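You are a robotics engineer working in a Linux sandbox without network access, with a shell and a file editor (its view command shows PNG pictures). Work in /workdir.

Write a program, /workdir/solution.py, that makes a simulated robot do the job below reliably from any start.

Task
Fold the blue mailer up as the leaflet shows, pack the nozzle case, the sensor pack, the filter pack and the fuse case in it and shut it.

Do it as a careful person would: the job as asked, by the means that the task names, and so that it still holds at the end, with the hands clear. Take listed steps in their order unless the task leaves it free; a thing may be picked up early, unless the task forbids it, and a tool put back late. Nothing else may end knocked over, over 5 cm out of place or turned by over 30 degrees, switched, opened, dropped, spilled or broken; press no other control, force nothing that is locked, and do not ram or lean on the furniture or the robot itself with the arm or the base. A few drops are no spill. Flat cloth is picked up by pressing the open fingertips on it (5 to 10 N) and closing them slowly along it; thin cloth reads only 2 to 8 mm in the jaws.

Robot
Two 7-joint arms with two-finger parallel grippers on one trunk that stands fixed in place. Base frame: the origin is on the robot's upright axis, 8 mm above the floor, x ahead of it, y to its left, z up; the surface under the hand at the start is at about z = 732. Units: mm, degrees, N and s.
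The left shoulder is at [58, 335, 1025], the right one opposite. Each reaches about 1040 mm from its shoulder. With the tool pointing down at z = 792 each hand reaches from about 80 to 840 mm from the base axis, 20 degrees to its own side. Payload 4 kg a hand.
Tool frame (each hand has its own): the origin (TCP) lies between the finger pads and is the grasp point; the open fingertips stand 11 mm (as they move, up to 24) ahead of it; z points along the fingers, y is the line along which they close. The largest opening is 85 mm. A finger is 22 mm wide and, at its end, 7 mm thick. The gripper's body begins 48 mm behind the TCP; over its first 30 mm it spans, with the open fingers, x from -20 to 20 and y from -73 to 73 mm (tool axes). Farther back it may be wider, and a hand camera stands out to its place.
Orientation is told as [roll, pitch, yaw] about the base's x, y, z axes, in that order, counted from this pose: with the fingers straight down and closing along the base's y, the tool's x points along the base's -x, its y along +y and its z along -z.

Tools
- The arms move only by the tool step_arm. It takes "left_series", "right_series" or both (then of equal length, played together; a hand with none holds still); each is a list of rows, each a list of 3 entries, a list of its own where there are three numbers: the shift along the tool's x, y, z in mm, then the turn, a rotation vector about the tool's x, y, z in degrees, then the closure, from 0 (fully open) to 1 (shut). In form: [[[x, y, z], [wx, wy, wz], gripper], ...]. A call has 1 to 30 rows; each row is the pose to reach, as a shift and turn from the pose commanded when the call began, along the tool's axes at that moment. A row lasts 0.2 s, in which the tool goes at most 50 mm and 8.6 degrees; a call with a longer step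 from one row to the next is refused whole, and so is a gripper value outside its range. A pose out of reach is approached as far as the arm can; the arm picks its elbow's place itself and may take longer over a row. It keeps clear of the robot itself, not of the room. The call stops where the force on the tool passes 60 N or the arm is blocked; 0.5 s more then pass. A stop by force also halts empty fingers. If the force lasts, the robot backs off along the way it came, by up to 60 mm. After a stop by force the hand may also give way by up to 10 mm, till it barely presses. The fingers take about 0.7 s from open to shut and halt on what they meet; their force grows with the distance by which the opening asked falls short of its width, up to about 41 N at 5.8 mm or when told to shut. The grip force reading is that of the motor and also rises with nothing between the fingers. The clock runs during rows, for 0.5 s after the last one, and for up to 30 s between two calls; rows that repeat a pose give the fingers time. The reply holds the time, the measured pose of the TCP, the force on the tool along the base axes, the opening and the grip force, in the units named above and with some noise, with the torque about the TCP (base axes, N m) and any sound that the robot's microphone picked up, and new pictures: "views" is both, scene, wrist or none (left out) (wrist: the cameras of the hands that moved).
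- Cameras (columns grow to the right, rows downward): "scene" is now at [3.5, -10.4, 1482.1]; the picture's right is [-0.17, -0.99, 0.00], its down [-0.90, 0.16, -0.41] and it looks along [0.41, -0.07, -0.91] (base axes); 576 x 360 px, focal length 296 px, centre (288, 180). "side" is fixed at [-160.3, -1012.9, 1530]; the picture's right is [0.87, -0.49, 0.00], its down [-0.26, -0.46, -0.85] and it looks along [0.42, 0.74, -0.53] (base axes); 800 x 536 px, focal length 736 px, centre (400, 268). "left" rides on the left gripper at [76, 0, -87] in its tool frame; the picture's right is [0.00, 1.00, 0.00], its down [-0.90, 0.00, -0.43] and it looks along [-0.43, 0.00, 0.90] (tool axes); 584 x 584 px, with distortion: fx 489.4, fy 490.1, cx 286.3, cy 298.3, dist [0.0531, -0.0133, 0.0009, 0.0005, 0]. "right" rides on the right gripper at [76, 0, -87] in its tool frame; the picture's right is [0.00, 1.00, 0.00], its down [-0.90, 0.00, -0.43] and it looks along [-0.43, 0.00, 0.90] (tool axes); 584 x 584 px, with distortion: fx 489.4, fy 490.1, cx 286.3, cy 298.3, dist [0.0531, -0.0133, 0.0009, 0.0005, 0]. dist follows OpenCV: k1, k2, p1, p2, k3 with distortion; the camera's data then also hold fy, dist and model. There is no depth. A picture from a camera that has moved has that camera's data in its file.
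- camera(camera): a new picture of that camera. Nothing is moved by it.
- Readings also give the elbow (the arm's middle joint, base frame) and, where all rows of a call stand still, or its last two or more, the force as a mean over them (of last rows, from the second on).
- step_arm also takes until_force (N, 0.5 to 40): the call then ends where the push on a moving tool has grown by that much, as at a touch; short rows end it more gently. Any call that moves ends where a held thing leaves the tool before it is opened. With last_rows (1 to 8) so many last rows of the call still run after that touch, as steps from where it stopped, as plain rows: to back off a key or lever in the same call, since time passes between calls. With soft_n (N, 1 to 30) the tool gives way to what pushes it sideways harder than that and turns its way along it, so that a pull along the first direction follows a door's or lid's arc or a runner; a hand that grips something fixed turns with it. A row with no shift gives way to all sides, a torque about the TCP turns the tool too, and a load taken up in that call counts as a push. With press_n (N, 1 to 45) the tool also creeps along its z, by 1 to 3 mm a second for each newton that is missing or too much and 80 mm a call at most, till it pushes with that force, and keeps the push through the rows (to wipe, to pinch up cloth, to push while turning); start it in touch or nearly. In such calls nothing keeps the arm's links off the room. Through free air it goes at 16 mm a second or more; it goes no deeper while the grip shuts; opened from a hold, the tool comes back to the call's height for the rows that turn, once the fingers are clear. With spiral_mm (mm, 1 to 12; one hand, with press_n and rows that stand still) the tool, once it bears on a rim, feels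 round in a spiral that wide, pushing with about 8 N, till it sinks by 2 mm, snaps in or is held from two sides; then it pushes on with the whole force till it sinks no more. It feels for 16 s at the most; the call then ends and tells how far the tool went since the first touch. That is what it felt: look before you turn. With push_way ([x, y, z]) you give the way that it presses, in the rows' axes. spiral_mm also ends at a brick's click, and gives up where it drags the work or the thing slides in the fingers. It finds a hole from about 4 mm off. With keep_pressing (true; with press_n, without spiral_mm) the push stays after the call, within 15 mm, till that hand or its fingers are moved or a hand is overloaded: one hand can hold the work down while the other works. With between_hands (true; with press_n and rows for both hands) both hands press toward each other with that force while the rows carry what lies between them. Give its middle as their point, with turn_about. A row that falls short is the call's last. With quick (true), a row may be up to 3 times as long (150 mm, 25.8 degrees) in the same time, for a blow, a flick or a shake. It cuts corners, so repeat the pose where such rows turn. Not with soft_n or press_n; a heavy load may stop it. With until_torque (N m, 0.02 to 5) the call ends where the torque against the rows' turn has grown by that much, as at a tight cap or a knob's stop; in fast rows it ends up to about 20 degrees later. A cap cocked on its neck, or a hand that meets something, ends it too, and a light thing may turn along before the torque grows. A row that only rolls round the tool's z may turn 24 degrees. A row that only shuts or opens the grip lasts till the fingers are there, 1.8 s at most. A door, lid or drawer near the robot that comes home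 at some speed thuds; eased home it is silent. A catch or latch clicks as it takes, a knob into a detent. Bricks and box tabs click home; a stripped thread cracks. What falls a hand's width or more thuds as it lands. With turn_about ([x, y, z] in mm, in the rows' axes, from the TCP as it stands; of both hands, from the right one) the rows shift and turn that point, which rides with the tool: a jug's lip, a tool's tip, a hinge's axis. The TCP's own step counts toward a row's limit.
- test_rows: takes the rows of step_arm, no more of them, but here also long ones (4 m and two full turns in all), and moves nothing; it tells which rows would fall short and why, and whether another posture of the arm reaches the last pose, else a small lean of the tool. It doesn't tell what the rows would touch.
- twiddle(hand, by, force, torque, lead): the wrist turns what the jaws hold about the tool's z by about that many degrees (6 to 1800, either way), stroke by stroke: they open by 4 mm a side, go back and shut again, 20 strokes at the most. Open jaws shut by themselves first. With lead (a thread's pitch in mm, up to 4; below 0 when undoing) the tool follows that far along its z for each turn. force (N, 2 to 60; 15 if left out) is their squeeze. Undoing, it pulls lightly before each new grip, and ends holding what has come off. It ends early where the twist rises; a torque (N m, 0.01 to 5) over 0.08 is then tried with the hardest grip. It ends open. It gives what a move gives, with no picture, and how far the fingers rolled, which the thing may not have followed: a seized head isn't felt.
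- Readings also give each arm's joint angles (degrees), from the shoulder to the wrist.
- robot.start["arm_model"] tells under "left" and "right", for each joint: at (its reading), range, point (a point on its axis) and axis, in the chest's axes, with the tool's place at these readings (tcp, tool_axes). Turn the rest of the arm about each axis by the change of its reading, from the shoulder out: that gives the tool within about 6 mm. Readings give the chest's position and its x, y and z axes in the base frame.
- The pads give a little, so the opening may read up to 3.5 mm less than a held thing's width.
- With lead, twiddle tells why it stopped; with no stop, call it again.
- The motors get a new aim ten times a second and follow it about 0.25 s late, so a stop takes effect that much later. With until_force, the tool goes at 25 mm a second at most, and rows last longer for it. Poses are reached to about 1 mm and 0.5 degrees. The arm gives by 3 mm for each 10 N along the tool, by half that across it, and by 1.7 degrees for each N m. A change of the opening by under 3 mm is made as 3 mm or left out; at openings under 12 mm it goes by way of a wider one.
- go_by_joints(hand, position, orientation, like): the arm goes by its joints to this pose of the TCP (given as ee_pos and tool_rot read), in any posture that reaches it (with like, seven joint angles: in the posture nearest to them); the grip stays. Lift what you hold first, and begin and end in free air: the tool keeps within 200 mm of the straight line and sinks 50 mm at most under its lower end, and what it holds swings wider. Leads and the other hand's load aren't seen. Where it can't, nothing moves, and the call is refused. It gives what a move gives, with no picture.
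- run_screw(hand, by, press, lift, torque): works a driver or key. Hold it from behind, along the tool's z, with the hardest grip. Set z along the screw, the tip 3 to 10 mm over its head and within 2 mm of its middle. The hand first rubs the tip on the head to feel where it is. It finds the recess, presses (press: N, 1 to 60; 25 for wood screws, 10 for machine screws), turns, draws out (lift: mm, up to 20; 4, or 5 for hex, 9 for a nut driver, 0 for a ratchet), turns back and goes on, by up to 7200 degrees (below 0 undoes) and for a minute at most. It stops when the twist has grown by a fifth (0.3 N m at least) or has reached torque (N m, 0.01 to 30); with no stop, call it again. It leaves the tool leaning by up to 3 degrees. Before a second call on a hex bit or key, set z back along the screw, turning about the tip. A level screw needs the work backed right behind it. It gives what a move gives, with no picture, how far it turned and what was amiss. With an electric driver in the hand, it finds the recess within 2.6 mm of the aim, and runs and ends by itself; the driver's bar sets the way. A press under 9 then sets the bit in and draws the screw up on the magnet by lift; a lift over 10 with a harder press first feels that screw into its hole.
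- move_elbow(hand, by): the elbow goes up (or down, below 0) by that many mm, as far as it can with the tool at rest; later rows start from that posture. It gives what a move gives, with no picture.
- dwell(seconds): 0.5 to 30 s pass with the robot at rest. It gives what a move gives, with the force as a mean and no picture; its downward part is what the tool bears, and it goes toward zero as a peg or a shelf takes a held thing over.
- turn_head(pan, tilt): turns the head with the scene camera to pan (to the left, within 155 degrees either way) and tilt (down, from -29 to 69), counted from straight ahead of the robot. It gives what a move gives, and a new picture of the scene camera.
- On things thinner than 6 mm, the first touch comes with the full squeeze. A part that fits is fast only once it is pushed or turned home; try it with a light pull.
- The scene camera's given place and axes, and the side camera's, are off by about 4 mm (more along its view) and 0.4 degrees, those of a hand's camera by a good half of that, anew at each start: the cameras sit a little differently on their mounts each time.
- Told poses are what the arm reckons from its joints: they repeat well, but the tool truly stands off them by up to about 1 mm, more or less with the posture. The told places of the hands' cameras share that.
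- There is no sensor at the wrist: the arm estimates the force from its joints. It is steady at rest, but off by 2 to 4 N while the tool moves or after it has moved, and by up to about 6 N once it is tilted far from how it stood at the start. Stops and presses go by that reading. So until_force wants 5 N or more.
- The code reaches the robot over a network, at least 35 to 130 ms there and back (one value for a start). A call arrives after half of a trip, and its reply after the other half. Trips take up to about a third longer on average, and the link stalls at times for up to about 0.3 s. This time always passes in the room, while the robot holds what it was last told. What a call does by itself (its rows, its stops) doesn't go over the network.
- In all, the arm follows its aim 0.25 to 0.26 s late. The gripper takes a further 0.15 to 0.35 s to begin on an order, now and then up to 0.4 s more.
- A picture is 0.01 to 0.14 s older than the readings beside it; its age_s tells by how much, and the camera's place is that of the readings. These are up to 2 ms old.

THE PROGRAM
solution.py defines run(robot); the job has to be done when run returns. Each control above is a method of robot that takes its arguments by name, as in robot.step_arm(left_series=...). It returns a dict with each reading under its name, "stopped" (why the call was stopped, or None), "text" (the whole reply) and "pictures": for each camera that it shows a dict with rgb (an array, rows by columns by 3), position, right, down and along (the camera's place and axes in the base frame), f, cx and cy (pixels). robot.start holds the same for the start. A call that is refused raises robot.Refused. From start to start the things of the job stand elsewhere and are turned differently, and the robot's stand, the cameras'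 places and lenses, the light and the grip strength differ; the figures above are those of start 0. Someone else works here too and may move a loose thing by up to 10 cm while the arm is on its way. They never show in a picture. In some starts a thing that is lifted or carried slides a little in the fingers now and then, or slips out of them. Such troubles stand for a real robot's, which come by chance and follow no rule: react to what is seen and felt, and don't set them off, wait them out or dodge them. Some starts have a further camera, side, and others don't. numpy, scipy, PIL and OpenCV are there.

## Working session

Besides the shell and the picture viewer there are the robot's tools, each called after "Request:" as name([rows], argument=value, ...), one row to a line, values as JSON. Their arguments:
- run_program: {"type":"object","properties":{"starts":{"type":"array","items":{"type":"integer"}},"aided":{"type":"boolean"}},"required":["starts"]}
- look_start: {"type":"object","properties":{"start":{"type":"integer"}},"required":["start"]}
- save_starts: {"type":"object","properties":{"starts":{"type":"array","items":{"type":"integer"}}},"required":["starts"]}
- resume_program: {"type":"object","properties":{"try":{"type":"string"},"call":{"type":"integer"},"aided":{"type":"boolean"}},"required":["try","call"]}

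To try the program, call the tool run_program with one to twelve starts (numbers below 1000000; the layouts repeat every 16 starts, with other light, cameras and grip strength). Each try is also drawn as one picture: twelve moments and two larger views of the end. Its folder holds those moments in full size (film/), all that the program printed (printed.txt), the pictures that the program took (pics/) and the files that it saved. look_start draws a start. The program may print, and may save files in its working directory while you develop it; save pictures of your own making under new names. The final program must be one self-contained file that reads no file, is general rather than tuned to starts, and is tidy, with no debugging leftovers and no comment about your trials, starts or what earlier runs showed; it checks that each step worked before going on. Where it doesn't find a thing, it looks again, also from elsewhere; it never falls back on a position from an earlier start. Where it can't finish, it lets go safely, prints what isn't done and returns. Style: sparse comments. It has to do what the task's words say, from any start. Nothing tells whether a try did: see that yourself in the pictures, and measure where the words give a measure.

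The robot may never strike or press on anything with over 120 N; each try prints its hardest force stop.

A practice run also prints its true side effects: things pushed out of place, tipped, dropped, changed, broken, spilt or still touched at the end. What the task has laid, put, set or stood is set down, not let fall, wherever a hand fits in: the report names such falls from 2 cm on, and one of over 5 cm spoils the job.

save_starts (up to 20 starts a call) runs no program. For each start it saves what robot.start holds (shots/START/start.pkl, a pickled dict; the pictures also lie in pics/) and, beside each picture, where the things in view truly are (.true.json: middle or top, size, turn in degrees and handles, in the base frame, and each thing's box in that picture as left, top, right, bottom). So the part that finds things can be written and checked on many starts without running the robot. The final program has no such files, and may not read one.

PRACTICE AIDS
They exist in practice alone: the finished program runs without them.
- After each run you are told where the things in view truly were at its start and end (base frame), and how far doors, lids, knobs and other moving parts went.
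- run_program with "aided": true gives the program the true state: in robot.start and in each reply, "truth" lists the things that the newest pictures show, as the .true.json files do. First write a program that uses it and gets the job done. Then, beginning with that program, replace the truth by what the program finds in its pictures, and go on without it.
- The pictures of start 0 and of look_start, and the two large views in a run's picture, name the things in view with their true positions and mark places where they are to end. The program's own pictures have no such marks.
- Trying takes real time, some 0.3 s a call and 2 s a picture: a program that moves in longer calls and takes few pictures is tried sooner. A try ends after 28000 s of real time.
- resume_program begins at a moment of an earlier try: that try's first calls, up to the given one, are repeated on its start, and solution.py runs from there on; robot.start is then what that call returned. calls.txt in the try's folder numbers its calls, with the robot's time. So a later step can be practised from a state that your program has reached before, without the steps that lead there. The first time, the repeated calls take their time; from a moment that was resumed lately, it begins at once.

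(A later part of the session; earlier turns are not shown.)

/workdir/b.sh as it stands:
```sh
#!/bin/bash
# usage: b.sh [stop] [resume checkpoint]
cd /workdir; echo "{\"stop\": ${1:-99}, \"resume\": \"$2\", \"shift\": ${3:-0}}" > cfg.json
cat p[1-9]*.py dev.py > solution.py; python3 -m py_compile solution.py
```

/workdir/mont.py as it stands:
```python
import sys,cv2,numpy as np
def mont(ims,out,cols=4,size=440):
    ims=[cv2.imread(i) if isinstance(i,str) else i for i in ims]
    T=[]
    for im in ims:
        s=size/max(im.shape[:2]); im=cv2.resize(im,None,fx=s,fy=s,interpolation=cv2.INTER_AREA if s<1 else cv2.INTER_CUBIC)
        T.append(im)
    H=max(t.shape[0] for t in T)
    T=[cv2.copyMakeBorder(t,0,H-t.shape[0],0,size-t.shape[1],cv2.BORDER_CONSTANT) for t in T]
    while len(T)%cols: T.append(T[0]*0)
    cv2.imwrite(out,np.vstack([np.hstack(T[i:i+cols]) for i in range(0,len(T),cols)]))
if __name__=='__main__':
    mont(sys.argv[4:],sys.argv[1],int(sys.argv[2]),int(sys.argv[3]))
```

View /workdir/v/m1.png

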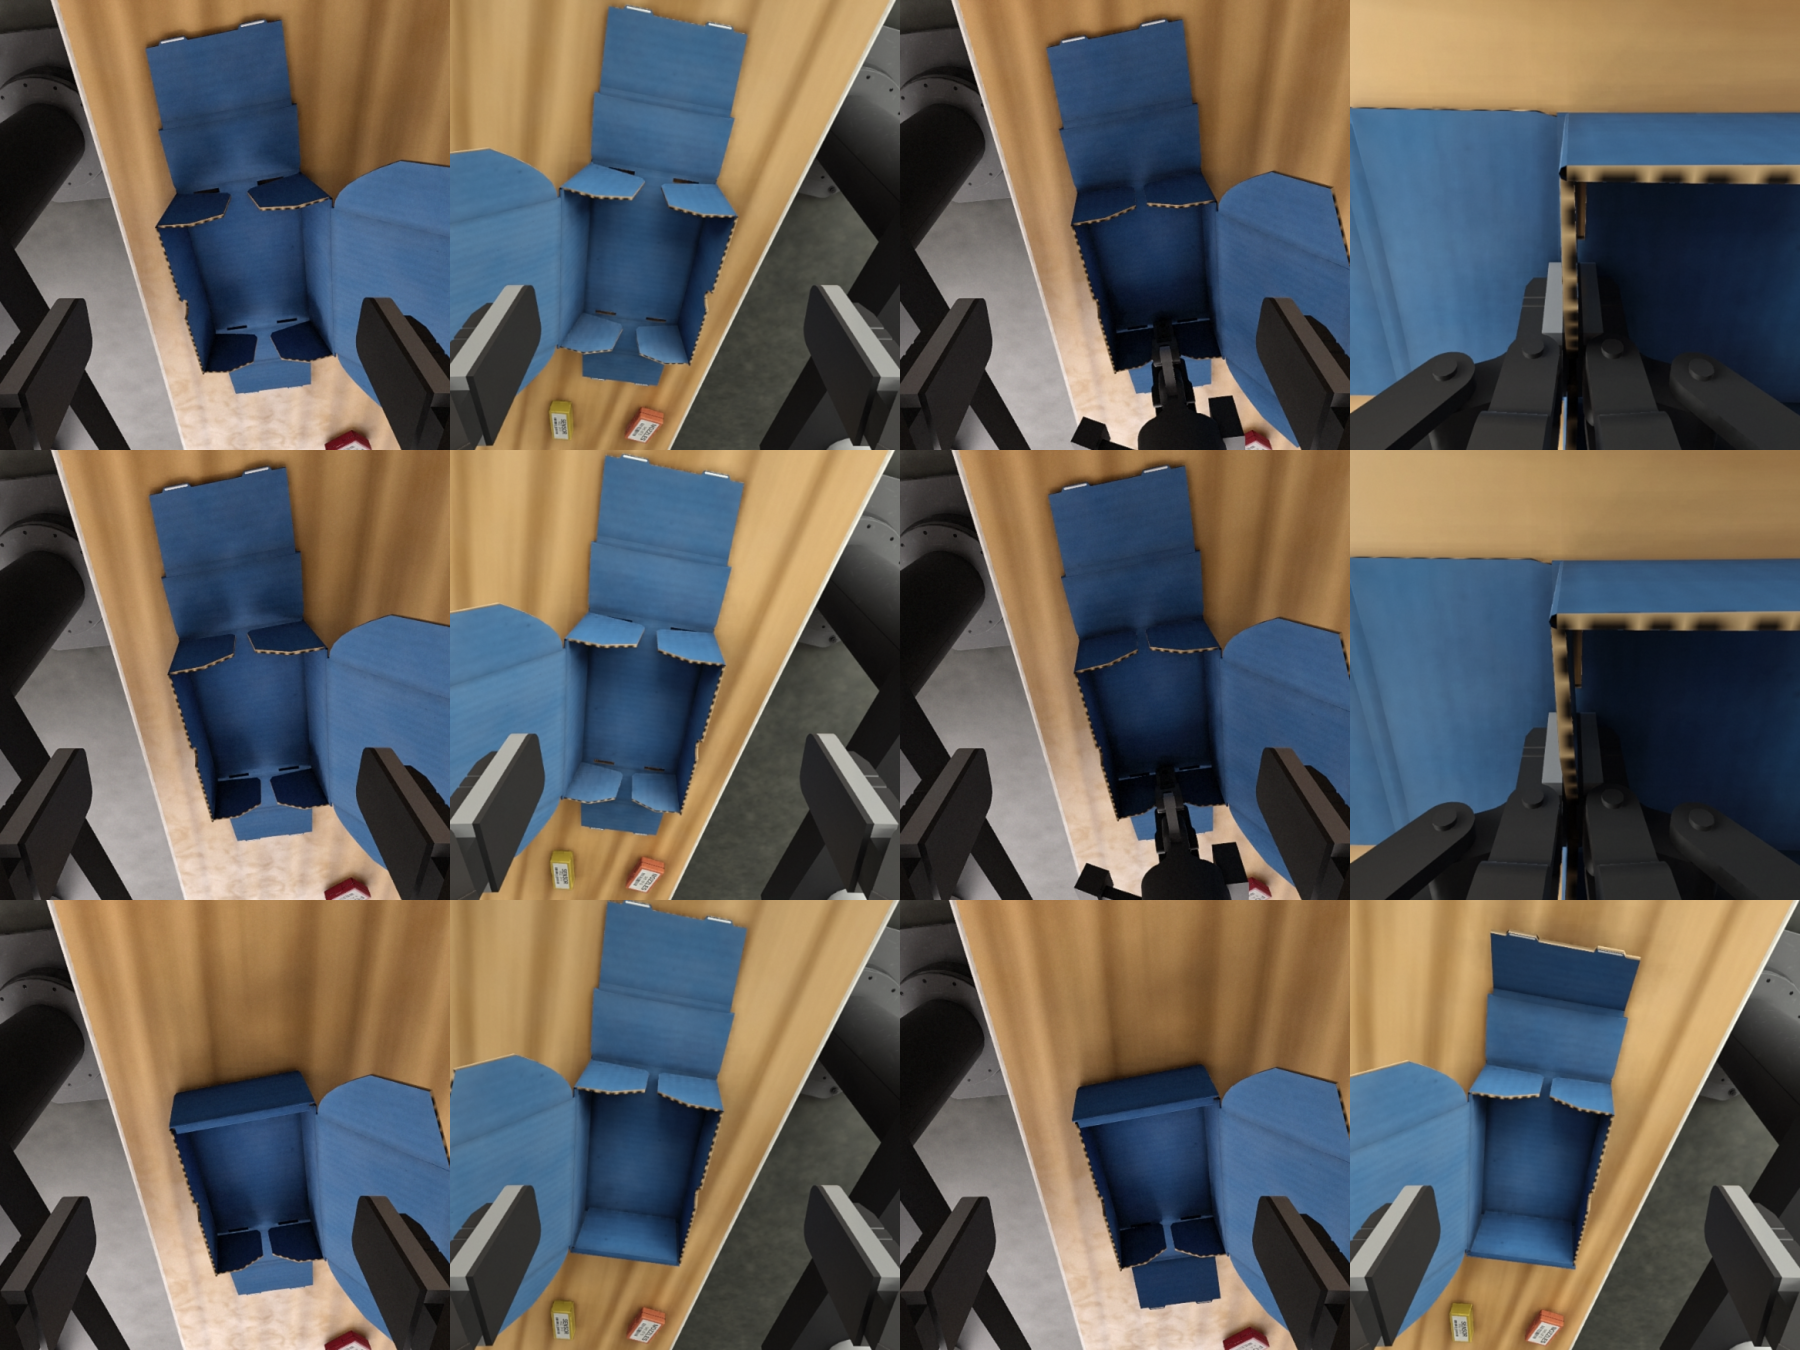

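```bash
cd /workdir && P=runs/123_start294/pics; python3 mont.py v/m1.png 4 450 $P/373_right.png $P/411_right.png $P/445_right.png $P/482_right.png $P/516_right.png $P/525_right.png $P/562_right.png $P/596_right.png $P/633_right.png $P/632_left.png $P/603_left.png $P/604_right.png; cat dev.py
```

```text
# ---- dev
import pickle, os, json, sys, time
CFG=json.load(open('/workdir/cfg.json'))
NAMES={'front wall':'front','back wall':'back','lid':'lid','tuck flap':'flap'}
for _h in HANDS: NAMES.update({_h+' outer wall':_h+' outer',_h+' wall top':_h+' top',_h+' inner wall':_h+' inner',_h+' front ear':_h+' front ear',_h+' back ear':_h+' back ear',_h+' lid wing':_h+' wing'})
def short(n): return ''.join(w[0].upper() if w in HANDS else w[0] for w in n.split()) if ' ' in n else n
class Spy:
    def __init__(s,robot,n): s.r,s.n,s.start,s.Refused,s.T,s.fresh=robot,n,robot.start,robot.Refused,{},{}; s.eat(robot.start)
    def eat(s,o):
        s.fresh={t['name'].replace('blue mailer ',''):t for t in o.get('truth') or []}
        for n in ('blue mailer',*PACKS):
            if n in s.fresh and n in s.T and np.linalg.norm(vec(*s.fresh[n]['centre'])-s.T[n]['centre'])>12: log('    ~~',s.n,n,I(s.T[n]['centre']),'->',I(s.fresh[n]['centre']),'tilt',s.fresh[n]['tilt'])
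        s.T.update(s.fresh)
    def __getattr__(s,k):
        def f(**kw):
            o=getattr(s.r,k)(**kw); s.n+=1; s.eat(o)
            if k!='camera':
                for l in o['text'].split('\n'):
                    if not (l.startswith(('left_','right_','clock','chest','head pan','camera','picture')) or 'joints allow' in l or 'stops so far' in l or 'hardest press' in l or not l.strip()): log('    >>',s.n,l[:230])
            return o
        return f
LOG=open('log.txt','w')
def log(*a): print(*a,file=LOG,flush=True)
def I(v,d=0): return ','.join('%.*f'%(d,x) for x in v)
class Dev(Job):
    def angs(s): return ' '.join('%s=%.0f'%(short(NAMES[n]),v['now']) for n,v in sorted(s.robot.fresh.items()) if 'now' in v and abs(v['now'])>.6)
    def caller(s):
        f=sys._getframe(2); o=[]
        while f and f.f_code.co_name not in('attempt','run','<lambda>'):
            if f.f_code.co_name not in('move','go'): o.append("%s:%d"%(f.f_code.co_name,f.f_lineno-f.f_code.co_firstlineno))
            f=f.f_back
        return o[0]
    def note(s,hands,tag):
        o='%d t%.0f %s'%(s.robot.n,s.last['clock'],tag); F=s.frame
        for h in hands: m=s.measured(h); o+=' |%s %s w%.1f F%s'%(h[0],I(F.local(m.tip),1),m.w,I(F.R.T@s.last[h+'_wrist_force']))
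        m=s.robot.fresh.get('blue mailer')
        if m: o+=' M%s y%.0f%s'%(I(F.local(vec(*m['centre']))[:2]),wrapped(m['yaw']-F.yaw),' TILT%d'%m['tilt'] if m['tilt'] else '')
        log(o,s.angs())
        for h in hands:
            if np.hypot(*s.last[h+'_elbow'][:2])<230: log('    >> ELBOW',s.robot.n,h,I(s.last[h+'_elbow']))
    def go(s,ways,speed=200):
        try: super().go(ways,speed)
        finally: s.note(ways,s.caller())
    def wait(s,t): super().wait(t); s.note(HANDS,'wait'); log('  joints',*[I(s.last[h+'_joint angles'])+' e'+I(s.last[h+'_elbow']) for h in HANDS])
    def go_home(s,h): j=I(s.last[h+'_joint angles']); super().go_home(h); log('  HOME',h,j,'->',I(s.last[h+'_joint angles']))
    def stand_by(s): super().stand_by(); log('  joints',*[I(s.last[h+'_joint angles']) for h in HANDS])
    def look(s,*a,**k):
        before=dict(s.state); t0=time.process_time()
        try: return super().look(*a,**k)
        finally:
            T=s.robot.T; m=T.get('blue mailer'); F=s.frame
            log('  LOOK',s.robot.n,I(F.origin,1),'%.1f'%F.yaw,'err %s %.1f'%(I(F.local(vec(*m['centre']))-Z*1.4,1),wrapped(m['yaw']-F.yaw)) if m else '','mis',I([misfit(v,s.state) for v in s.views.values()],3),
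                ' '.join('%s=%.0f/%.0f'%(short(k),s.state[k],T.get(n,{}).get('now',np.nan)) for n,k in NAMES.items() if abs(s.state[k])>1 or abs(T.get(n,{}).get('now',0))>1),'%.1fs'%(time.process_time()-t0))
            os.makedirs('looks',exist_ok=True); pickle.dump((before,s.state,s.casts,T),open('looks/%03d.pkl'%s.robot.n,'wb'))
    def packs_in(s,view,wanted=()):
        r=super().packs_in(view,wanted); T=s.robot.T
        if wanted or len(r)<4-len(s.packed): log('  SEE',s.robot.n,view.camera[0],*['%s %s e%s'%(n[:3],I(p.origin[:2]),I(p.origin[:2]-T[n]['centre'][:2]) if n in T else '') for n,p in r.items()],*['MISSED '+n for n in wanted if n not in r])
        return r
    def under_wing(s,hand,name):
        r=super().under_wing(hand,name); e=max(SIDE[hand]*s.footprint(name)[:,0]); T=s.robot.T; m=T['blue mailer']; F=Frame(m['centre'],m['yaw'])
        if e>55: log('  WING',hand,name,'%.1f true %.1f wing %.0f'%(e,max(SIDE[hand]*F.local(p)[0] for p in Pack(T[name]['centre'],T[name]['yaw'],T[name]['size']).corners()),s.state[hand+' wing']),r)
        return r
    def slide(s,hand,name):
        r=super().slide(hand,name); m=s.measured(hand); t=s.robot.T.get(name)
        log('  SLIDE %.1f'%r,*([I((vec(*t['centre'])-m.tip)@m.R,1),'tilt',t['tilt']] if t else [])); return r
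def run(robot):
    global print
    import builtins
    def print(*a,**k):
        builtins.print(*a,**k)
        if not k: log('!!',*a)
    saved=pickle.load(open('/workdir/'+CFG['resume'],'rb')) if robot.start['clock']>1 else None
    job=Dev(Spy(robot,saved['n'] if saved else 0))
    def enc(v):
        if isinstance(v,Pack): return ('Pack',v.origin,v.yaw,v.size)
        if isinstance(v,Frame): return ('Frame',v.origin,v.yaw)
        if isinstance(v,Pose): return ('Pose',v.tip,v.R,v.w)
        return {k:enc(x) for k,x in v.items()} if isinstance(v,dict) else v
    def dec(v):
        if isinstance(v,tuple) and v and isinstance(v[0],str) and v[0] in('Frame','Pose','Pack'): return globals()[v[0]](*v[1:])
        return {k:dec(x) for k,x in v.items()} if isinstance(v,dict) else v
    if saved: job.__dict__.update(dec(saved['job'])); job.robot.T={**saved['T'],**job.robot.T}
    def save(i): log('== SAVED %d call %d'%(i,job.robot.n)); pickle.dump(dict(i=i,n=job.robot.n,T=job.robot.T,job=enc({k:v for k,v in job.__dict__.items() if k not in('robot','last','views') and not callable(v)})),open('cp%d.pkl'%i,'wb'))
    if os.path.exists('/workdir/exp.py'): exec(open('/workdir/exp.py').read(),{**globals(),'job':job,'s':job,'save':save}); return
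    done=[]
    for i,(what,step,check) in enumerate(job.steps()):
        if saved and i<saved['i']+CFG.get('shift',0): continue
        if i>0:
            Arms.wait(job,.5); log('== CHECKPOINT %d call %d: %s'%(i,job.robot.n,what))
            pickle.dump(dict(i=i,n=job.robot.n,T=job.robot.T,job=enc({k:v for k,v in job.__dict__.items() if k not in('robot','last','views')})),open('cp%d.pkl'%i,'wb'))
        if i>=CFG.get('stop',99): break
        n=[0]
        def counted(): n[0]+=1; return step()
        ok=job.attempt(counted,check); done.append('%d:%d@%d'%(i,n[0],job.robot.n+1))
        if not ok: print('FAILED',what); break
    else:
        Arms.wait(job,.5); pickle.dump(dict(i=i+1,n=job.robot.n,T=job.robot.T,job=enc({k:v for k,v in job.__dict__.items() if k not in('robot','last','views')})),open('cp%d.pkl'%(i+1),'wb'))
    print('tries',*done)
```

View /workdir/v/m1.png

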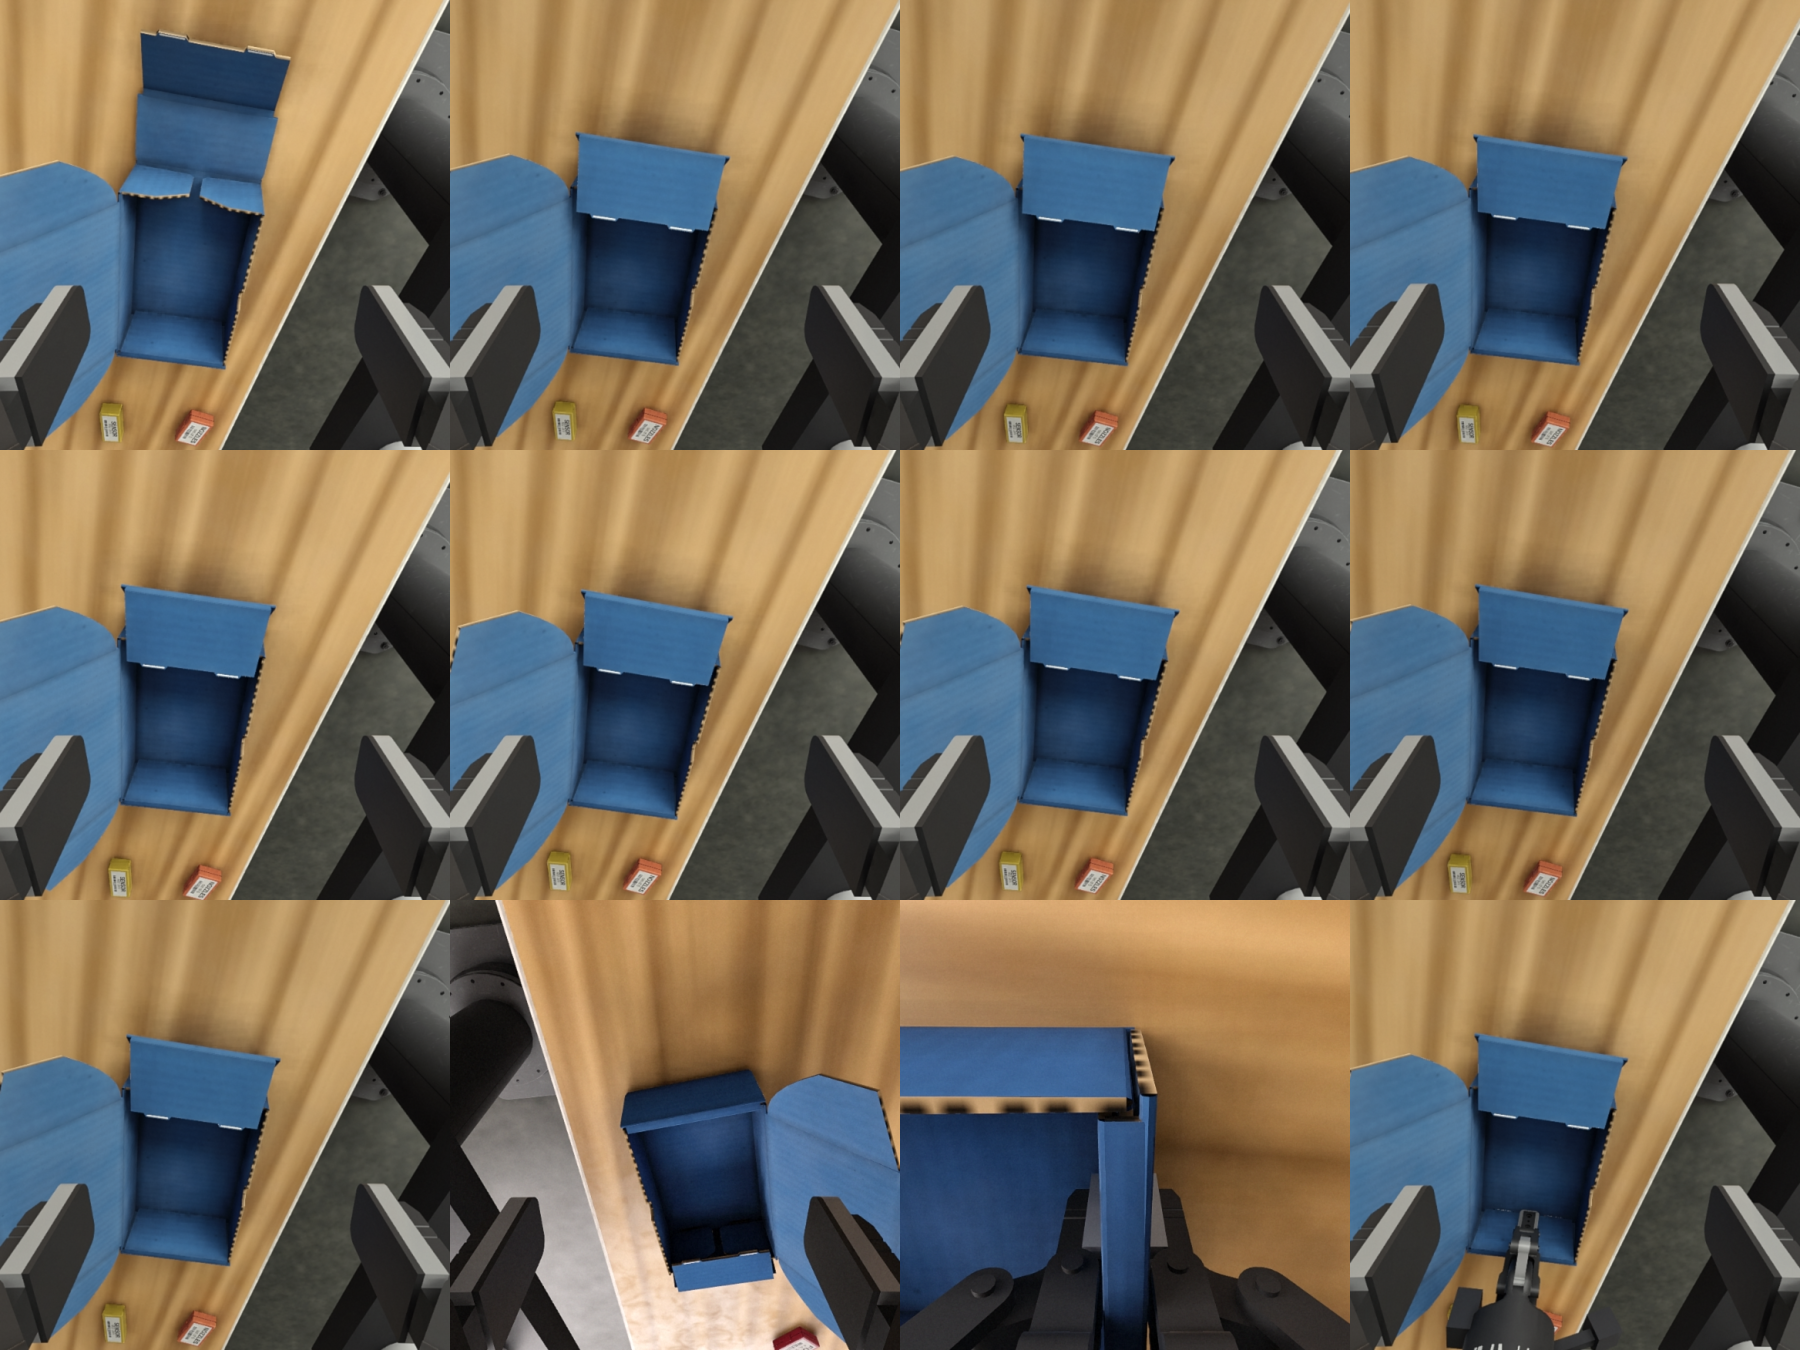

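```bash
cd /workdir; rm -f exp.py; ./b.sh 7
```

```text
(no output)
```

Request:
run_program(starts=[294,174], aided=true)

```text
start 294: the program ran to its end; ended at 528 s after 324 calls; force stops 0; side effects: none; picture: runs/124_start294/film.png
truly, at the start (base frame, mm): blue mailer middle [467.0, -77.0, 749.0], turned -80.0 degrees; nozzle case middle [408.0, 214.0, 755.0], turned 73.0 degrees; blue mailer inside top [471.0, -76.0, 750.0], turned -80.0 degrees; sensor pack middle [508.0, 181.0, 756.0], turned 95.0 degrees; filter pack middle [337.0, -460.0, 755.0], turned -88.0 degrees; fuse case middle [543.0, -375.0, 755.0], turned -143.0 degrees; blue mailer left back ear middle [529.0, 56.0, 749.0], turned to 0.0 degrees (shut 90.0, open 0.0); blue mailer left lid wing middle [615.0, 59.0, 749.0], turned to 0.0 degrees (shut 90.0, open 0.0); blue mailer left wall top middle [440.0, 80.0, 749.0], turned to 0.0 degrees (shut 90.0, open 0.0); blue mailer left inner wall middle [434.0, 111.0, 749.0], turned to 0.0 degrees (shut 90.0, open 0.0); blue mailer left outer wall middle [445.0, 48.0, 749.0], turned to -0.0 degrees (shut 90.0, open 0.0); blue mailer right inner wall middle [501.0, -264.0, 749.0], turned to 0.0 degrees (shut 90.0, open 0.0); blue mailer right wall top middle [495.0, -233.0, 749.0], turned to 0.0 degrees (shut 90.0, open 0.0); blue mailer right outer wall middle [490.0, -202.0, 749.0], turned to -0.0 degrees (shut 90.0, open 0.0); blue mailer right front ear middle [406.0, -209.0, 749.0], turned to -0.0 degrees (shut 90.0, open 0.0); blue mailer back wall middle [551.0, -62.0, 749.0], turned to -0.0 degrees (shut 90.0, open 0.0)
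truly, at the end (base frame, mm): blue mailer middle [448.0, -8.0, 749.0], turned -89.0 degrees; nozzle case middle [400.0, 309.0, 755.0], turned 75.0 degrees; blue mailer inside top [452.0, -8.0, 750.0], turned -89.0 degrees; sensor pack middle [519.0, 320.0, 756.0], turned 94.0 degrees; filter pack middle [337.0, -460.0, 755.0], turned -88.0 degrees; fuse case middle [543.0, -375.0, 755.0], turned -143.0 degrees; blue mailer left lid wing middle [534.0, 102.0, 853.0], turned to 0.1 degrees (shut 90.0, open 0.0); blue mailer right lid wing middle [538.0, -114.0, 853.0], turned to 0.1 degrees (shut 90.0, open 0.0); blue mailer right wall top middle [450.0, -103.0, 806.0], turned to 93.1 degrees (shut 90.0, open 0.0); blue mailer left wall top middle [446.0, 88.0, 806.0], turned to 91.9 degrees (shut 90.0, open 0.0); blue mailer right outer wall middle [450.0, -106.0, 778.0], turned to 89.5 degrees (shut 90.0, open 0.0); blue mailer left outer wall middle [446.0, 91.0, 778.0], turned to 89.5 degrees (shut 90.0, open 0.0); blue mailer right inner wall middle [450.0, -99.0, 778.0], turned to 86.2 degrees (shut 90.0, open 0.0); blue mailer right front ear middle [418.0, -103.0, 776.0], turned to 89.5 degrees (shut 90.0, open 0.0); blue mailer tuck flap middle [578.0, -5.0, 919.0], turned to 1.0 degrees (shut 90.0, open 0.0); blue mailer left inner wall middle [446.0, 84.0, 778.0], turned to 87.4 degrees (shut 90.0, open 0.0)
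truly, parts that move: blue mailer left back ear turns from 90 (shut) to 0 (open) degrees: 0 at the start, -53 to 159.8 on the way, 89.5 at the end; blue mailer left lid wing turns from 90 (shut) to 0 (open) degrees: 0 at the start, 0 to 0.1 on the way, 0.1 at the end; blue mailer left wall top turns from 90 (shut) to 0 (open) degrees: 0 at the start, -0.5 to 99.2 on the way, 91.9 at the end; blue mailer left inner wall turns from 90 (shut) to 0 (open) degrees: 0 at the start, -0.4 to 103 on the way, 87.4 at the end; blue mailer left outer wall turns from 90 (shut) to 0 (open) degrees: -0 at the start, -0 to 90.4 on the way, 89.5 at the end; blue mailer right inner wall turns from 90 (shut) to 0 (open) degrees: 0 at the start, 0 to 100.9 on the way, 86.2 at the end; blue mailer right wall top turns from 90 (shut) to 0 (open) degrees: 0 at the start, 0 to 99.2 on the way, 93.1 at the end; blue mailer right outer wall turns from 90 (shut) to 0 (open) degrees: -0 at the start, -0 to 90.5 on the way, 89.5 at the end
Setback: the fingers find nothing to press on
tries 0:1@33 1:1@136 2:1@160 3:1@191 4:1@213 5:2@288 6:1@324

start 174: the program ran to its end; ended at 447 s after 273 calls; force stops 0; side effects: none; picture: runs/124_start174/film.png
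truly, at the start (base frame, mm): blue mailer middle [544.0, 34.0, 748.0], turned -101.0 degrees; nozzle case middle [778.0, 274.0, 754.0], turned -15.0 degrees; blue mailer inside top [548.0, 34.0, 749.0], turned -101.0 degrees; sensor pack middle [649.0, 326.0, 755.0], turned -52.0 degrees; filter pack middle [415.0, -312.0, 754.0], turned 150.0 degrees; fuse case middle [515.0, -245.0, 754.0], turned -119.0 degrees; blue mailer right inner wall middle [509.0, -152.0, 748.0], turned to 0.0 degrees (shut 90.0, open 0.0); blue mailer right wall top middle [514.0, -122.0, 748.0], turned to 0.0 degrees (shut 90.0, open 0.0); blue mailer left front ear middle [485.0, 168.0, 748.0], turned to -0.0 degrees (shut 90.0, open 0.0); blue mailer right outer wall middle [520.0, -90.0, 748.0], turned to -0.0 degrees (shut 90.0, open 0.0); blue mailer left outer wall middle [568.0, 159.0, 748.0], turned to -0.0 degrees (shut 90.0, open 0.0); blue mailer left wall top middle [574.0, 190.0, 748.0], turned to 0.0 degrees (shut 90.0, open 0.0); blue mailer left inner wall middle [580.0, 221.0, 748.0], turned to 0.0 degrees (shut 90.0, open 0.0); blue mailer right back ear middle [604.0, -99.0, 748.0], turned to 0.0 degrees (shut 90.0, open 0.0); blue mailer right front ear middle [440.0, -68.0, 748.0], turned to -0.0 degrees (shut 90.0, open 0.0); blue mailer front wall middle [461.0, 50.0, 748.0], turned to 0.0 degrees (shut 90.0, open 0.0)
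truly, at the end (base frame, mm): blue mailer middle [463.0, -3.0, 748.0], turned -90.0 degrees; nozzle case middle [778.0, 274.0, 754.0], turned -15.0 degrees; blue mailer inside top [467.0, -3.0, 749.0], turned -90.0 degrees; sensor pack middle [649.0, 326.0, 755.0], turned -52.0 degrees; filter pack middle [415.0, -312.0, 754.0], turned 150.0 degrees; fuse case middle [529.0, -324.0, 754.0], turned -119.0 degrees; blue mailer right lid wing middle [548.0, -111.0, 853.0], turned to 0.1 degrees (shut 90.0, open 0.0); blue mailer left lid wing middle [549.0, 105.0, 853.0], turned to 0.1 degrees (shut 90.0, open 0.0); blue mailer right wall top middle [463.0, -98.0, 805.0], turned to 92.7 degrees (shut 90.0, open 0.0); blue mailer left wall top middle [463.0, 92.0, 805.0], turned to 90.8 degrees (shut 90.0, open 0.0); blue mailer tuck flap middle [588.0, -3.0, 921.0], turned to 1.1 degrees (shut 90.0, open 0.0); blue mailer right outer wall middle [463.0, -101.0, 777.0], turned to 89.5 degrees (shut 90.0, open 0.0); blue mailer left outer wall middle [463.0, 96.0, 777.0], turned to 89.5 degrees (shut 90.0, open 0.0); blue mailer right inner wall middle [463.0, -94.0, 777.0], turned to 86.5 degrees (shut 90.0, open 0.0); blue mailer left inner wall middle [463.0, 89.0, 777.0], turned to 88.5 degrees (shut 90.0, open 0.0); blue mailer right front ear middle [431.0, -98.0, 775.0], turned to 89.5 degrees (shut 90.0, open 0.0)
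truly, parts that move: blue mailer right inner wall turns from 90 (shut) to 0 (open) degrees: 0 at the start, 0 to 110 on the way, 86.5 at the end; blue mailer right wall top turns from 90 (shut) to 0 (open) degrees: 0 at the start, 0 to 98.9 on the way, 92.7 at the end; blue mailer left front ear turns from 90 (shut) to 0 (open) degrees: -0 at the start, -20.4 to 159.9 on the way, 89.5 at the end; blue mailer right outer wall turns from 90 (shut) to 0 (open) degrees: -0 at the start, -0 to 90.5 on the way, 89.5 at the end; blue mailer left outer wall turns from 90 (shut) to 0 (open) degrees: -0 at the start, -0 to 90.5 on the way, 89.5 at the end; blue mailer left wall top turns from 90 (shut) to 0 (open) degrees: 0 at the start, 0 to 94.7 on the way, 90.8 at the end; blue mailer left inner wall turns from 90 (shut) to 0 (open) degrees: 0 at the start, 0 to 110.2 on the way, 88.5 at the end; blue mailer right back ear turns from 90 (shut) to 0 (open) degrees: 0 at the start, -36.8 to 160.8 on the way, 90 at the end
tries 0:1@33 1:1@120 2:1@144 3:1@175 4:1@197 5:1@235 6:1@273
```

```bash
cd /workdir && awk '/CHECKPOINT 5/{f=1} f' runs/124_start294/log.txt | grep -v joints | cut -c1-190
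```

```text
== CHECKPOINT 5 call 213: lock the left side
215 t330 approach:2 |r 94.7,0.1,114.9 w40.3 F-0,1,-0 M1,1 y-0 back=75 front=74 lid=-32 Rbe=92 Rfe=93 flap=1
217 t333 hold_ears:5 |r 94.4,0.5,14.3 w3.2 F0,-0,1 M1,1 y-0 back=75 front=74 Lbe=92 lid=-32 Rbe=92 Rfe=92
218 t335 hold_ears:7 |r 93.6,-0.1,1.4 w3.2 F3,-7,28 M1,1 y-0 back=90 front=88 lid=-32 Rbe=93 Rfe=93
  LOOK 221 444.5,0.8,747.8 -89.5 err 0.8,0.5,-0.2 -0.5 mis 0.002,0.004,0.026 front=90/88 back=90/90 lid=-31/-32 flap=0/1 Lfe=90/91 Lbe=91/92 Rfe=93/93 Rbe=91/93 0.2s
222 t337 lift_side:17 |l -236.0,-0.4,70.1 w0.0 F-0,-1,0 M1,1 y-1 back=90 front=88 Rbe=93 Rfe=93
223 t339 feel:2 |l -235.8,0.1,6.0 w0.0 F1,-0,1 M1,1 y-1 back=90 front=88 Rbe=93 Rfe=93
224 t340 feel:4 |l -236.0,0.8,-0.3 w0.0 F-2,-2,9 M1,1 y-1 back=90 front=88 Rbe=93 Rfe=93
225 t345 lift_side:22 |l -185.7,0.6,57.4 w0.0 F0,-2,-0 M1,1 y-1 back=90 front=88 Lo=1 Rbe=93 Rfe=93
226 t346 lift_side:23 |l -234.8,0.4,3.1 w0.0 F-0,-2,0 M1,1 y-1 back=90 front=88 Lo=1 Rbe=93 Rfe=93
227 t349 lift_side:24 |l -188.2,0.4,27.0 w0.0 F0,0,-2 M2,2 y-1 back=90 front=88 Li=1 Lt=1 Rbe=93 Rfe=93
228 t351 lift_side:25 |l -164.4,-0.2,56.3 w0.0 F-1,-0,-1 M2,2 y-1 Lbe=92 Lfe=91 Li=1 Lt=1 Rbe=93 Rfe=93
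229 t352 lift_side:26 |l -110.1,-0.8,79.3 w0.0 F-2,0,-1 M2,2 y-1 Lbe=92 Lfe=91 Lt=1 Rbe=93 Rfe=93
230 t354 lift_side:27 |l -74.8,0.9,69.3 w0.0 F-1,-1,1 M2,2 y-1 back=90 Lbe=92 Lfe=91 Rbe=93 Rfe=93
231 t358 lift_side:28 |l -63.2,-0.0,68.2 w0.0 F-1,-1,-1 M2,2 y-1 back=90 front=88 Lbe=92 Lfe=91 Rbe=93 Rfe=93
232 t359 lift_side:29 |l -83.2,-0.0,58.3 w56.9 F-0,-1,1 M2,2 y-1 Lbe=92 Lfe=91 Lt=1 Rbe=93 Rfe=93
233 t360 roll_side:3 |l -78.2,-0.0,38.8 w46.4 F-1,-1,-1 M2,2 y-1 front=88 Lbe=92 Lfe=91 Lt=1 Rbe=93 Rfe=93
234 t363 roll_side:4 |l -90.6,0.2,18.1 w31.1 F0,-2,-0 M2,2 y-1 front=88 Lbe=92 Lfe=91 Lt=1 Rbe=93 Rfe=93
235 t366 wait |l -90.6,0.2,18.1 w31.1 F0,-2,-0 |r 94.1,0.9,1.5 w3.2 F4,-4,28 M2,2 y-1 front=88 Lbe=92 Lfe=91 Lt=1 Rbe=93 Rfe=93
236 t368 roll_side:7 |l -97.6,-0.5,16.7 w12.4 F1,-1,0 M2,2 y-1 Lbe=91 Lfe=91 Li=1 Lt=1 Rbe=93 Rfe=93
237 t370 roll_side:10 |l -98.1,-0.3,6.5 w12.4 F-1,-0,1 M2,2 y-1 Lbe=90 Lfe=89 Li=1 Lt=1 Rbe=93 Rfe=93
238 t371 roll_side:10 |l -97.4,-0.1,4.9 w10.1 F-1,-4,11 M2,2 y-1 Lbe=88 Lfe=88 Li=1 Lt=1 Rbe=93 Rfe=93
239 t375 roll_side:12 |l -93.0,-0.2,78.6 w0.0 F-1,-2,-0 M2,2 y-1 back=90 Lbe=88 Lfe=88 Rbe=93 Rfe=93
240 t375 press:2 |l -92.9,0.2,65.8 w0.0 F1,-2,1 M2,2 y-1 back=90 Lbe=88 Lfe=88 Rbe=93 Rfe=93
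241 t376 press:6 |l -93.2,0.4,49.0 w0.0 F-1,-1,-1 M2,2 y-1 Lbe=88 Lfe=88 Lt=1 Rbe=93 Rfe=93
242 t377 press:6 |l -92.5,0.9,45.7 w0.0 F-2,-1,4 M2,2 y-1 Lbe=88 Lfe=89 Lt=1 Rbe=93 Rfe=93
243 t378 press:6 |l -91.7,2.1,44.4 w0.0 F-0,-2,14 M2,2 y-1 Lbe=88 Lfe=90 Lt=1 Rbe=93 Rfe=93
244 t379 press:6 |l -90.2,2.6,43.8 w0.0 F-1,-4,24 M2,2 y-1 Lbe=90 Lfe=92 Lt=1 Rbe=93 Rfe=93
!! Setback: the fingers find nothing to press on
245 t382 withdraw:10 |l -90.4,2.3,153.7 w0.0 F-1,-0,-2 M2,2 y-1 back=90 front=88 lid=-32 Rbe=93 Rfe=93
246 t384 withdraw:10 |r 93.6,1.2,112.0 w18.7 F-1,1,-1 M1,2 y-1 back=82 Lbe=89 Lfe=91 lid=-32 Rbe=92 Rfe=93
248 t393 stand_by:2 |l -160.7,-7.9,229.3 w83.2 F-0,-1,0 |r 158.8,-10.7,229.5 w83.2 F-1,1,-0 M1,2 y-1 Lbe=89 Lfe=91 Li=1 Lt=1 lid=-32 Rbe=92 Rfe=93 flap=1
  LOOK 251 446.2,0.7,747.8 -89.7 err 0.7,-0.2,-0.2 -0.3 mis 0.002,0.004,0.003 front=86/88 back=82/82 lid=-31/-32 Lo=-3/-0 Lt=4/1 Li=4/1 Lfe=90/91 Lbe=91/89 Rfe=93/93 Rbe=91/92 0.3s
253 t402 approach:2 |r 95.1,0.5,106.6 w41.9 F-0,-1,0 M1,-0 y-0 back=82 front=84 lid=-32 Rbe=92 Rfe=93 flap=1
255 t405 hold_ears:5 |r 94.2,0.1,6.7 w2.9 F-2,-0,1 M-0,-0 y-0 back=82 front=84 lid=-32 Rbe=91 Rfe=91
256 t406 hold_ears:7 |r 93.6,0.6,1.5 w3.2 F1,-5,27 M-0,-0 y-0 back=88 front=89 lid=-32 Rbe=91 Rfe=91
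  LOOK 259 445.6,1.7,747.8 -89.3 err 0.7,0.3,-0.2 -0.7 mis 0.002,0.004,0.024 front=92/89 back=88/88 lid=-30/-32 Lo=-3/-0 Lt=4/1 Li=4/1 Lfe=90/91 Lbe=91/89 Rfe=93/91 Rbe=91/92 0.2s
260 t409 lift_side:17 |l -235.8,0.5,69.9 w0.0 F-1,-1,0 M1,0 y-1 back=88 front=89 Li=1 Lt=1 Rbe=92 Rfe=91
261 t410 feel:2 |l -235.3,0.2,5.9 w0.0 F0,-1,1 M1,0 y-1 back=88 front=89 Li=1 Lt=1 Rbe=92 Rfe=91
262 t411 feel:4 |l -235.8,0.7,-0.1 w0.0 F-1,-3,10 M1,0 y-1 back=88 front=89 Li=1 Lt=1 Rbe=92 Rfe=91
263 t416 lift_side:22 |l -185.2,0.4,57.6 w0.0 F-4,-0,-1 M1,0 y0 back=88 front=89 Li=16 Lo=10 Lt=46 Rbe=92 Rfe=91
264 t418 lift_side:23 |l -234.8,0.0,3.4 w0.0 F-1,-2,0 M1,0 y0 back=88 front=89 Li=5 Lo=1 Lt=21 Rbe=92 Rfe=91
265 t420 lift_side:24 |l -187.9,0.4,27.6 w0.0 F-2,-1,-2 M1,0 y0 back=88 front=89 Li=9 Lo=8 Lt=31 Rbe=92 Rfe=91
266 t421 lift_side:25 |l -164.0,0.3,57.3 w0.0 F-2,0,-3 M1,0 y0 Lbe=89 Lfe=91 Li=11 Lo=30 Lt=38 Rbe=91 Rfe=91
267 t423 lift_side:26 |l -109.7,-0.2,80.1 w0.0 F-2,1,-0 M1,0 y0 Lbe=89 Lfe=91 Li=11 Lo=70 Lt=38 Rbe=91 Rfe=91
268 t425 lift_side:27 |l -73.5,0.1,71.4 w0.0 F-2,-2,3 M1,0 y0 Lbe=90 Lfe=91 Li=15 Lo=90 Lt=59 Rbe=91 Rfe=91
269 t428 lift_side:28 |l -62.6,0.1,69.2 w0.0 F-1,-1,1 M1,0 y0 Lbe=90 Lfe=91 Li=13 Lo=90 Lt=68 Rbe=91 Rfe=91
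270 t430 lift_side:29 |l -82.6,0.1,59.0 w58.9 F-2,-0,0 M1,0 y0 Lbe=90 Lfe=91 Li=14 Lo=90 Lt=76 Rbe=91 Rfe=91
271 t432 roll_side:3 |l -78.0,-0.7,39.4 w46.1 F-1,-2,2 M1,0 y0 Lbe=90 Lfe=91 Li=18 Lo=90 Lt=99 Rbe=91 Rfe=91
272 t433 roll_side:4 |l -89.2,-0.5,18.3 w32.8 F1,-1,3 M1,0 y0 Lbe=90 Lfe=91 Li=59 Lo=90 Lt=99 Rbe=91 Rfe=91
273 t436 wait |l -89.5,-0.5,18.3 w32.8 F1,-1,3 |r 94.5,1.1,1.2 w3.2 F1,-3,27 M1,0 y0 Lbe=90 Lfe=90 Li=59 Lo=90 Lt=99 Rbe=91 Rfe=91
274 t438 roll_side:7 |l -97.2,0.0,18.6 w15.1 F1,-2,5 M1,0 y0 Lbe=90 Lfe=90 Li=103 Lo=90 Lt=77 Rbe=91 Rfe=91
    >> 275 heard: click, click
275 t440 roll_side:10 |l -97.3,1.1,10.6 w15.1 F-1,-2,9 M1,0 y0 Lbe=90 Lfe=90 Li=100 Lo=90 Lt=80 Rbe=91 Rfe=91
276 t444 roll_side:12 |l -93.2,-0.1,78.5 w0.0 F-0,-1,1 M1,0 y0 Lbe=90 Lfe=90 Li=99 Lo=90 Lt=80 Rbe=91 Rfe=91
277 t444 press:2 |l -92.6,-0.2,65.7 w0.0 F1,-1,1 M1,0 y0 Lbe=90 Lfe=90 Li=99 Lo=90 Lt=80 Rbe=91 Rfe=91
278 t446 press:6 |l -91.9,-0.5,59.1 w0.0 F-2,-5,21 M1,0 y0 Lbe=90 Lfe=90 Li=89 Lo=90 Lt=92 Rbe=91 Rfe=91
279 t446 press:6 |l -91.8,-0.4,58.9 w0.0 F-3,-6,27 M1,0 y0 Lbe=90 Lfe=90 Li=86 Lo=90 Lt=94 Rbe=91 Rfe=91
280 t449 wait |l -91.8,-0.4,58.9 w0.0 F-3,-6,27 |r 94.4,1.4,1.2 w3.2 F0,-2,26 M1,1 y0 Lbe=90 Lfe=90 Li=86 Lo=90 Lt=94 Rbe=91 Rfe=91
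281 t450 roll_side:15 |l -92.7,-0.1,121.2 w0.0 F-2,-2,-1 M1,1 y0 back=88 front=89 Li=86 Lt=93 Rbe=91 Rfe=91
282 t453 fold_side:13 |r 94.1,1.7,91.5 w30.1 F-1,-0,-2 M5,0 y0 Lbe=90 Lfe=90 Li=86 Lo=90 Lt=93 Rbe=91 Rfe=90
284 t461 stand_by:2 |l -160.8,-8.0,229.5 w85.0 F-0,-0,-2 |r 158.8,-12.0,229.6 w83.2 F-2,1,-2 M5,0 y0 Lbe=90 Lfe=90 Li=86 Lo=90 Lt=93 Rbe=91 Rfe=90 flap=1
  LOOK 287 446.2,-2.6,747.8 -88.8 err 0.4,-0.2,-0.2 -0.2 mis 0.002,0.004,0.002 front=91/89 back=88/88 lid=-31/-32 Lo=90/90 Lt=90/93 Li=90/86 Lfe=90/90 Lbe=91/90 Rfe=93/90 Rbe=91/91 0.5s
== CHECKPOINT 6 call 288: lock the right side
290 t471 approach:2 |l -94.6,0.3,102.4 w30.4 F-2,-1,1 M0,-0 y-0 back=88 front=88 Lbe=90 Lfe=90 Li=86 Lo=90 Lt=93 lid=-32 flap=1
292 t473 hold_side:3 |l -94.9,0.4,3.6 w9.2 F-1,-1,3 M1,1 y-0 back=88 front=88 Lbe=90 Lfe=90 Li=87 Lo=90 Lt=93 lid=-32
293 t474 hold_side:4 |l -94.7,0.5,3.5 w9.2 F-6,-7,29 M1,1 y-0 back=88 front=88 Lbe=90 Lfe=90 Li=87 Lo=90 Lt=93 lid=-32
  LOOK 296 447.0,-3.1,747.8 -88.7 err 0.9,-0.0,-0.2 -0.3 mis 0.003,0.041,0.003 front=91/88 back=87/88 lid=-30/-32 Lo=90/90 Lt=90/93 Li=90/87 Lfe=90/90 Lbe=90/90 Rfe=93/90 Rbe=91/91 0.2s
297 t476 lift_side:17 |r 235.8,0.2,70.2 w0.0 F-0,0,0 M1,-0 y-0 back=88 front=88 Lbe=90 Lfe=90 Li=87 Lo=90 Lt=93
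298 t477 feel:2 |r 235.0,0.7,5.8 w0.0 F-0,-1,1 M1,-0 y-0 back=88 front=88 Lbe=90 Lfe=90 Li=87 Lo=90 Lt=93
299 t478 feel:4 |r 235.2,0.0,-1.0 w0.0 F-0,-1,7 M1,-0 y-0 back=88 front=88 Lbe=90 Lfe=90 Li=87 Lo=90 Lt=93
300 t483 lift_side:22 |r 183.8,0.2,56.6 w0.0 F-1,0,0 M-0,0 y-0 Lbe=90 Lfe=90 Li=87 Lo=90 Lt=94 Rbe=91 Rfe=90 Ri=1 Rt=16
301 t485 lift_side:23 |r 234.9,0.1,2.8 w0.0 F-2,-1,-1 M-0,0 y-0 back=88 front=88 Lbe=90 Lfe=90 Li=87 Lo=90 Lt=93 Rt=13
302 t487 lift_side:24 |r 188.4,0.4,27.0 w0.0 F-0,1,-3 M-0,0 y-0 back=88 front=88 Lbe=90 Lfe=90 Li=87 Lo=90 Lt=93 Ri=8 Ro=11 Rt=30
303 t488 lift_side:25 |r 164.0,0.1,57.2 w0.0 F1,1,-1 M-0,0 y-0 Lbe=90 Lfe=90 Li=87 Lo=90 Lt=93 Rbe=91 Rfe=90 Ri=9 Ro=34 Rt=33
304 t490 lift_side:26 |r 110.1,-0.3,80.1 w0.0 F2,2,0 M-0,0 y-0 Lbe=90 Lfe=90 Li=87 Lo=90 Lt=93 Rbe=91 Rfe=90 Ri=8 Ro=75 Rt=30
305 t492 lift_side:27 |r 73.1,0.0,70.7 w0.0 F0,0,2 M-0,0 y-0 Lbe=90 Lfe=90 Li=87 Lo=90 Lt=93 Rbe=91 Rfe=90 Ri=13 Ro=90 Rt=61
306 t495 lift_side:28 |r 63.0,-0.1,69.4 w0.0 F-2,1,2 M-0,0 y-0 Lbe=90 Lfe=90 Li=87 Lo=90 Lt=93 Rbe=91 Rfe=90 Ri=11 Ro=90 Rt=69
307 t497 lift_side:29 |r 82.3,0.2,59.4 w58.9 F-1,1,2 M1,-0 y-0 Lbe=90 Lfe=90 Li=87 Lo=90 Lt=93 Rbe=91 Rfe=90 Ri=11 Ro=90 Rt=76
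308 t498 roll_side:3 |r 77.3,-0.0,39.6 w45.5 F-1,1,3 M1,-0 y-0 Lbe=90 Lfe=90 Li=87 Lo=90 Lt=93 Rbe=91 Rfe=90 Ri=16 Ro=90 Rt=99
309 t500 roll_side:4 |r 89.6,0.1,19.3 w32.4 F-1,-0,3 M1,-0 y-0 Lbe=90 Lfe=90 Li=87 Lo=90 Lt=93 Rbe=91 Rfe=90 Ri=57 Ro=90 Rt=99
310 t503 wait |l -95.2,0.7,2.5 w9.2 F-6,-3,28 |r 89.5,-0.1,19.1 w32.4 F-1,0,2 M1,-0 y-0 Lbe=90 Lfe=90 Li=87 Lo=90 Lt=93 Rbe=90 Rfe=90 Ri=57 Ro=90 Rt=99
    >> 311 heard: click, click
311 t505 roll_side:7 |r 98.3,0.2,18.8 w15.7 F-0,1,5 M1,-0 y-0 Lbe=90 Lfe=90 Li=87 Lo=90 Lt=93 Rbe=90 Rfe=90 Ri=101 Ro=90 Rt=79
312 t508 roll_side:12 |r 92.8,0.1,79.6 w0.0 F-1,0,0 M1,1 y-0 Lbe=90 Lfe=90 Li=87 Lo=90 Lt=93 Rbe=90 Rfe=90 Ri=100 Ro=90 Rt=80
313 t509 press:2 |r 92.6,-0.0,66.4 w0.0 F-1,-1,0 M1,1 y-0 Lbe=90 Lfe=90 Li=87 Lo=90 Lt=93 Rbe=90 Rfe=90 Ri=100 Ro=90 Rt=80
314 t510 press:6 |r 91.9,0.2,58.3 w0.0 F-1,-3,16 M1,1 y-0 Lbe=90 Lfe=90 Li=87 Lo=90 Lt=93 Rbe=90 Rfe=90 Ri=90 Ro=90 Rt=90
315 t511 press:6 |r 91.8,0.2,57.8 w0.0 F2,-4,25 M1,1 y-0 Lbe=90 Lfe=90 Li=87 Lo=90 Lt=93 Rbe=90 Rfe=90 Ri=86 Ro=90 Rt=94
316 t514 wait |l -95.2,1.0,2.5 w9.2 F-6,-2,27 |r 91.8,0.3,57.8 w0.0 F2,-4,26 M1,1 y-0 Lbe=90 Lfe=90 Li=87 Lo=90 Lt=93 Rbe=90 Rfe=90 Ri=86 Ro=90 Rt=94
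317 t515 roll_side:15 |r 92.5,0.3,121.7 w0.0 F-1,-1,-0 M1,1 y-0 back=89 front=89 Lbe=90 Lfe=90 Li=87 Lo=90 Lt=93 Ri=86 Rt=93
318 t518 fold_side:13 |l -95.1,0.9,92.8 w30.1 F-1,-0,-0 M5,1 y-0 Lbe=90 Lfe=90 Li=87 Lo=90 Lt=92 Ri=86 Ro=90 Rt=93
320 t526 stand_by:2 |l -161.5,-6.4,229.1 w84.1 F0,-1,-1 |r 158.0,-13.0,229.5 w82.8 F-2,-0,-1 M5,1 y-0 Li=87 Lo=90 Lt=92 Rfe=90 Ri=86 Ro=90 Rt=93 flap=1
  LOOK 323 448.1,-7.2,747.8 -88.5 err 0.8,-0.1,-0.2 -0.5 mis 0.001,0.003,0.002 front=91/89 back=89/89 lid=-31/-32 Lo=90/90 Lt=90/92 Li=90/87 Lfe=90/90 Lbe=90/90 Ro=90/90 Rt=91/93 Ri=90/86 Rf
== CHECKPOINT 7 call 324: bend the left wing
!! tries 0:1@33 1:1@136 2:1@160 3:1@191 4:1@213 5:2@288 6:1@324
```

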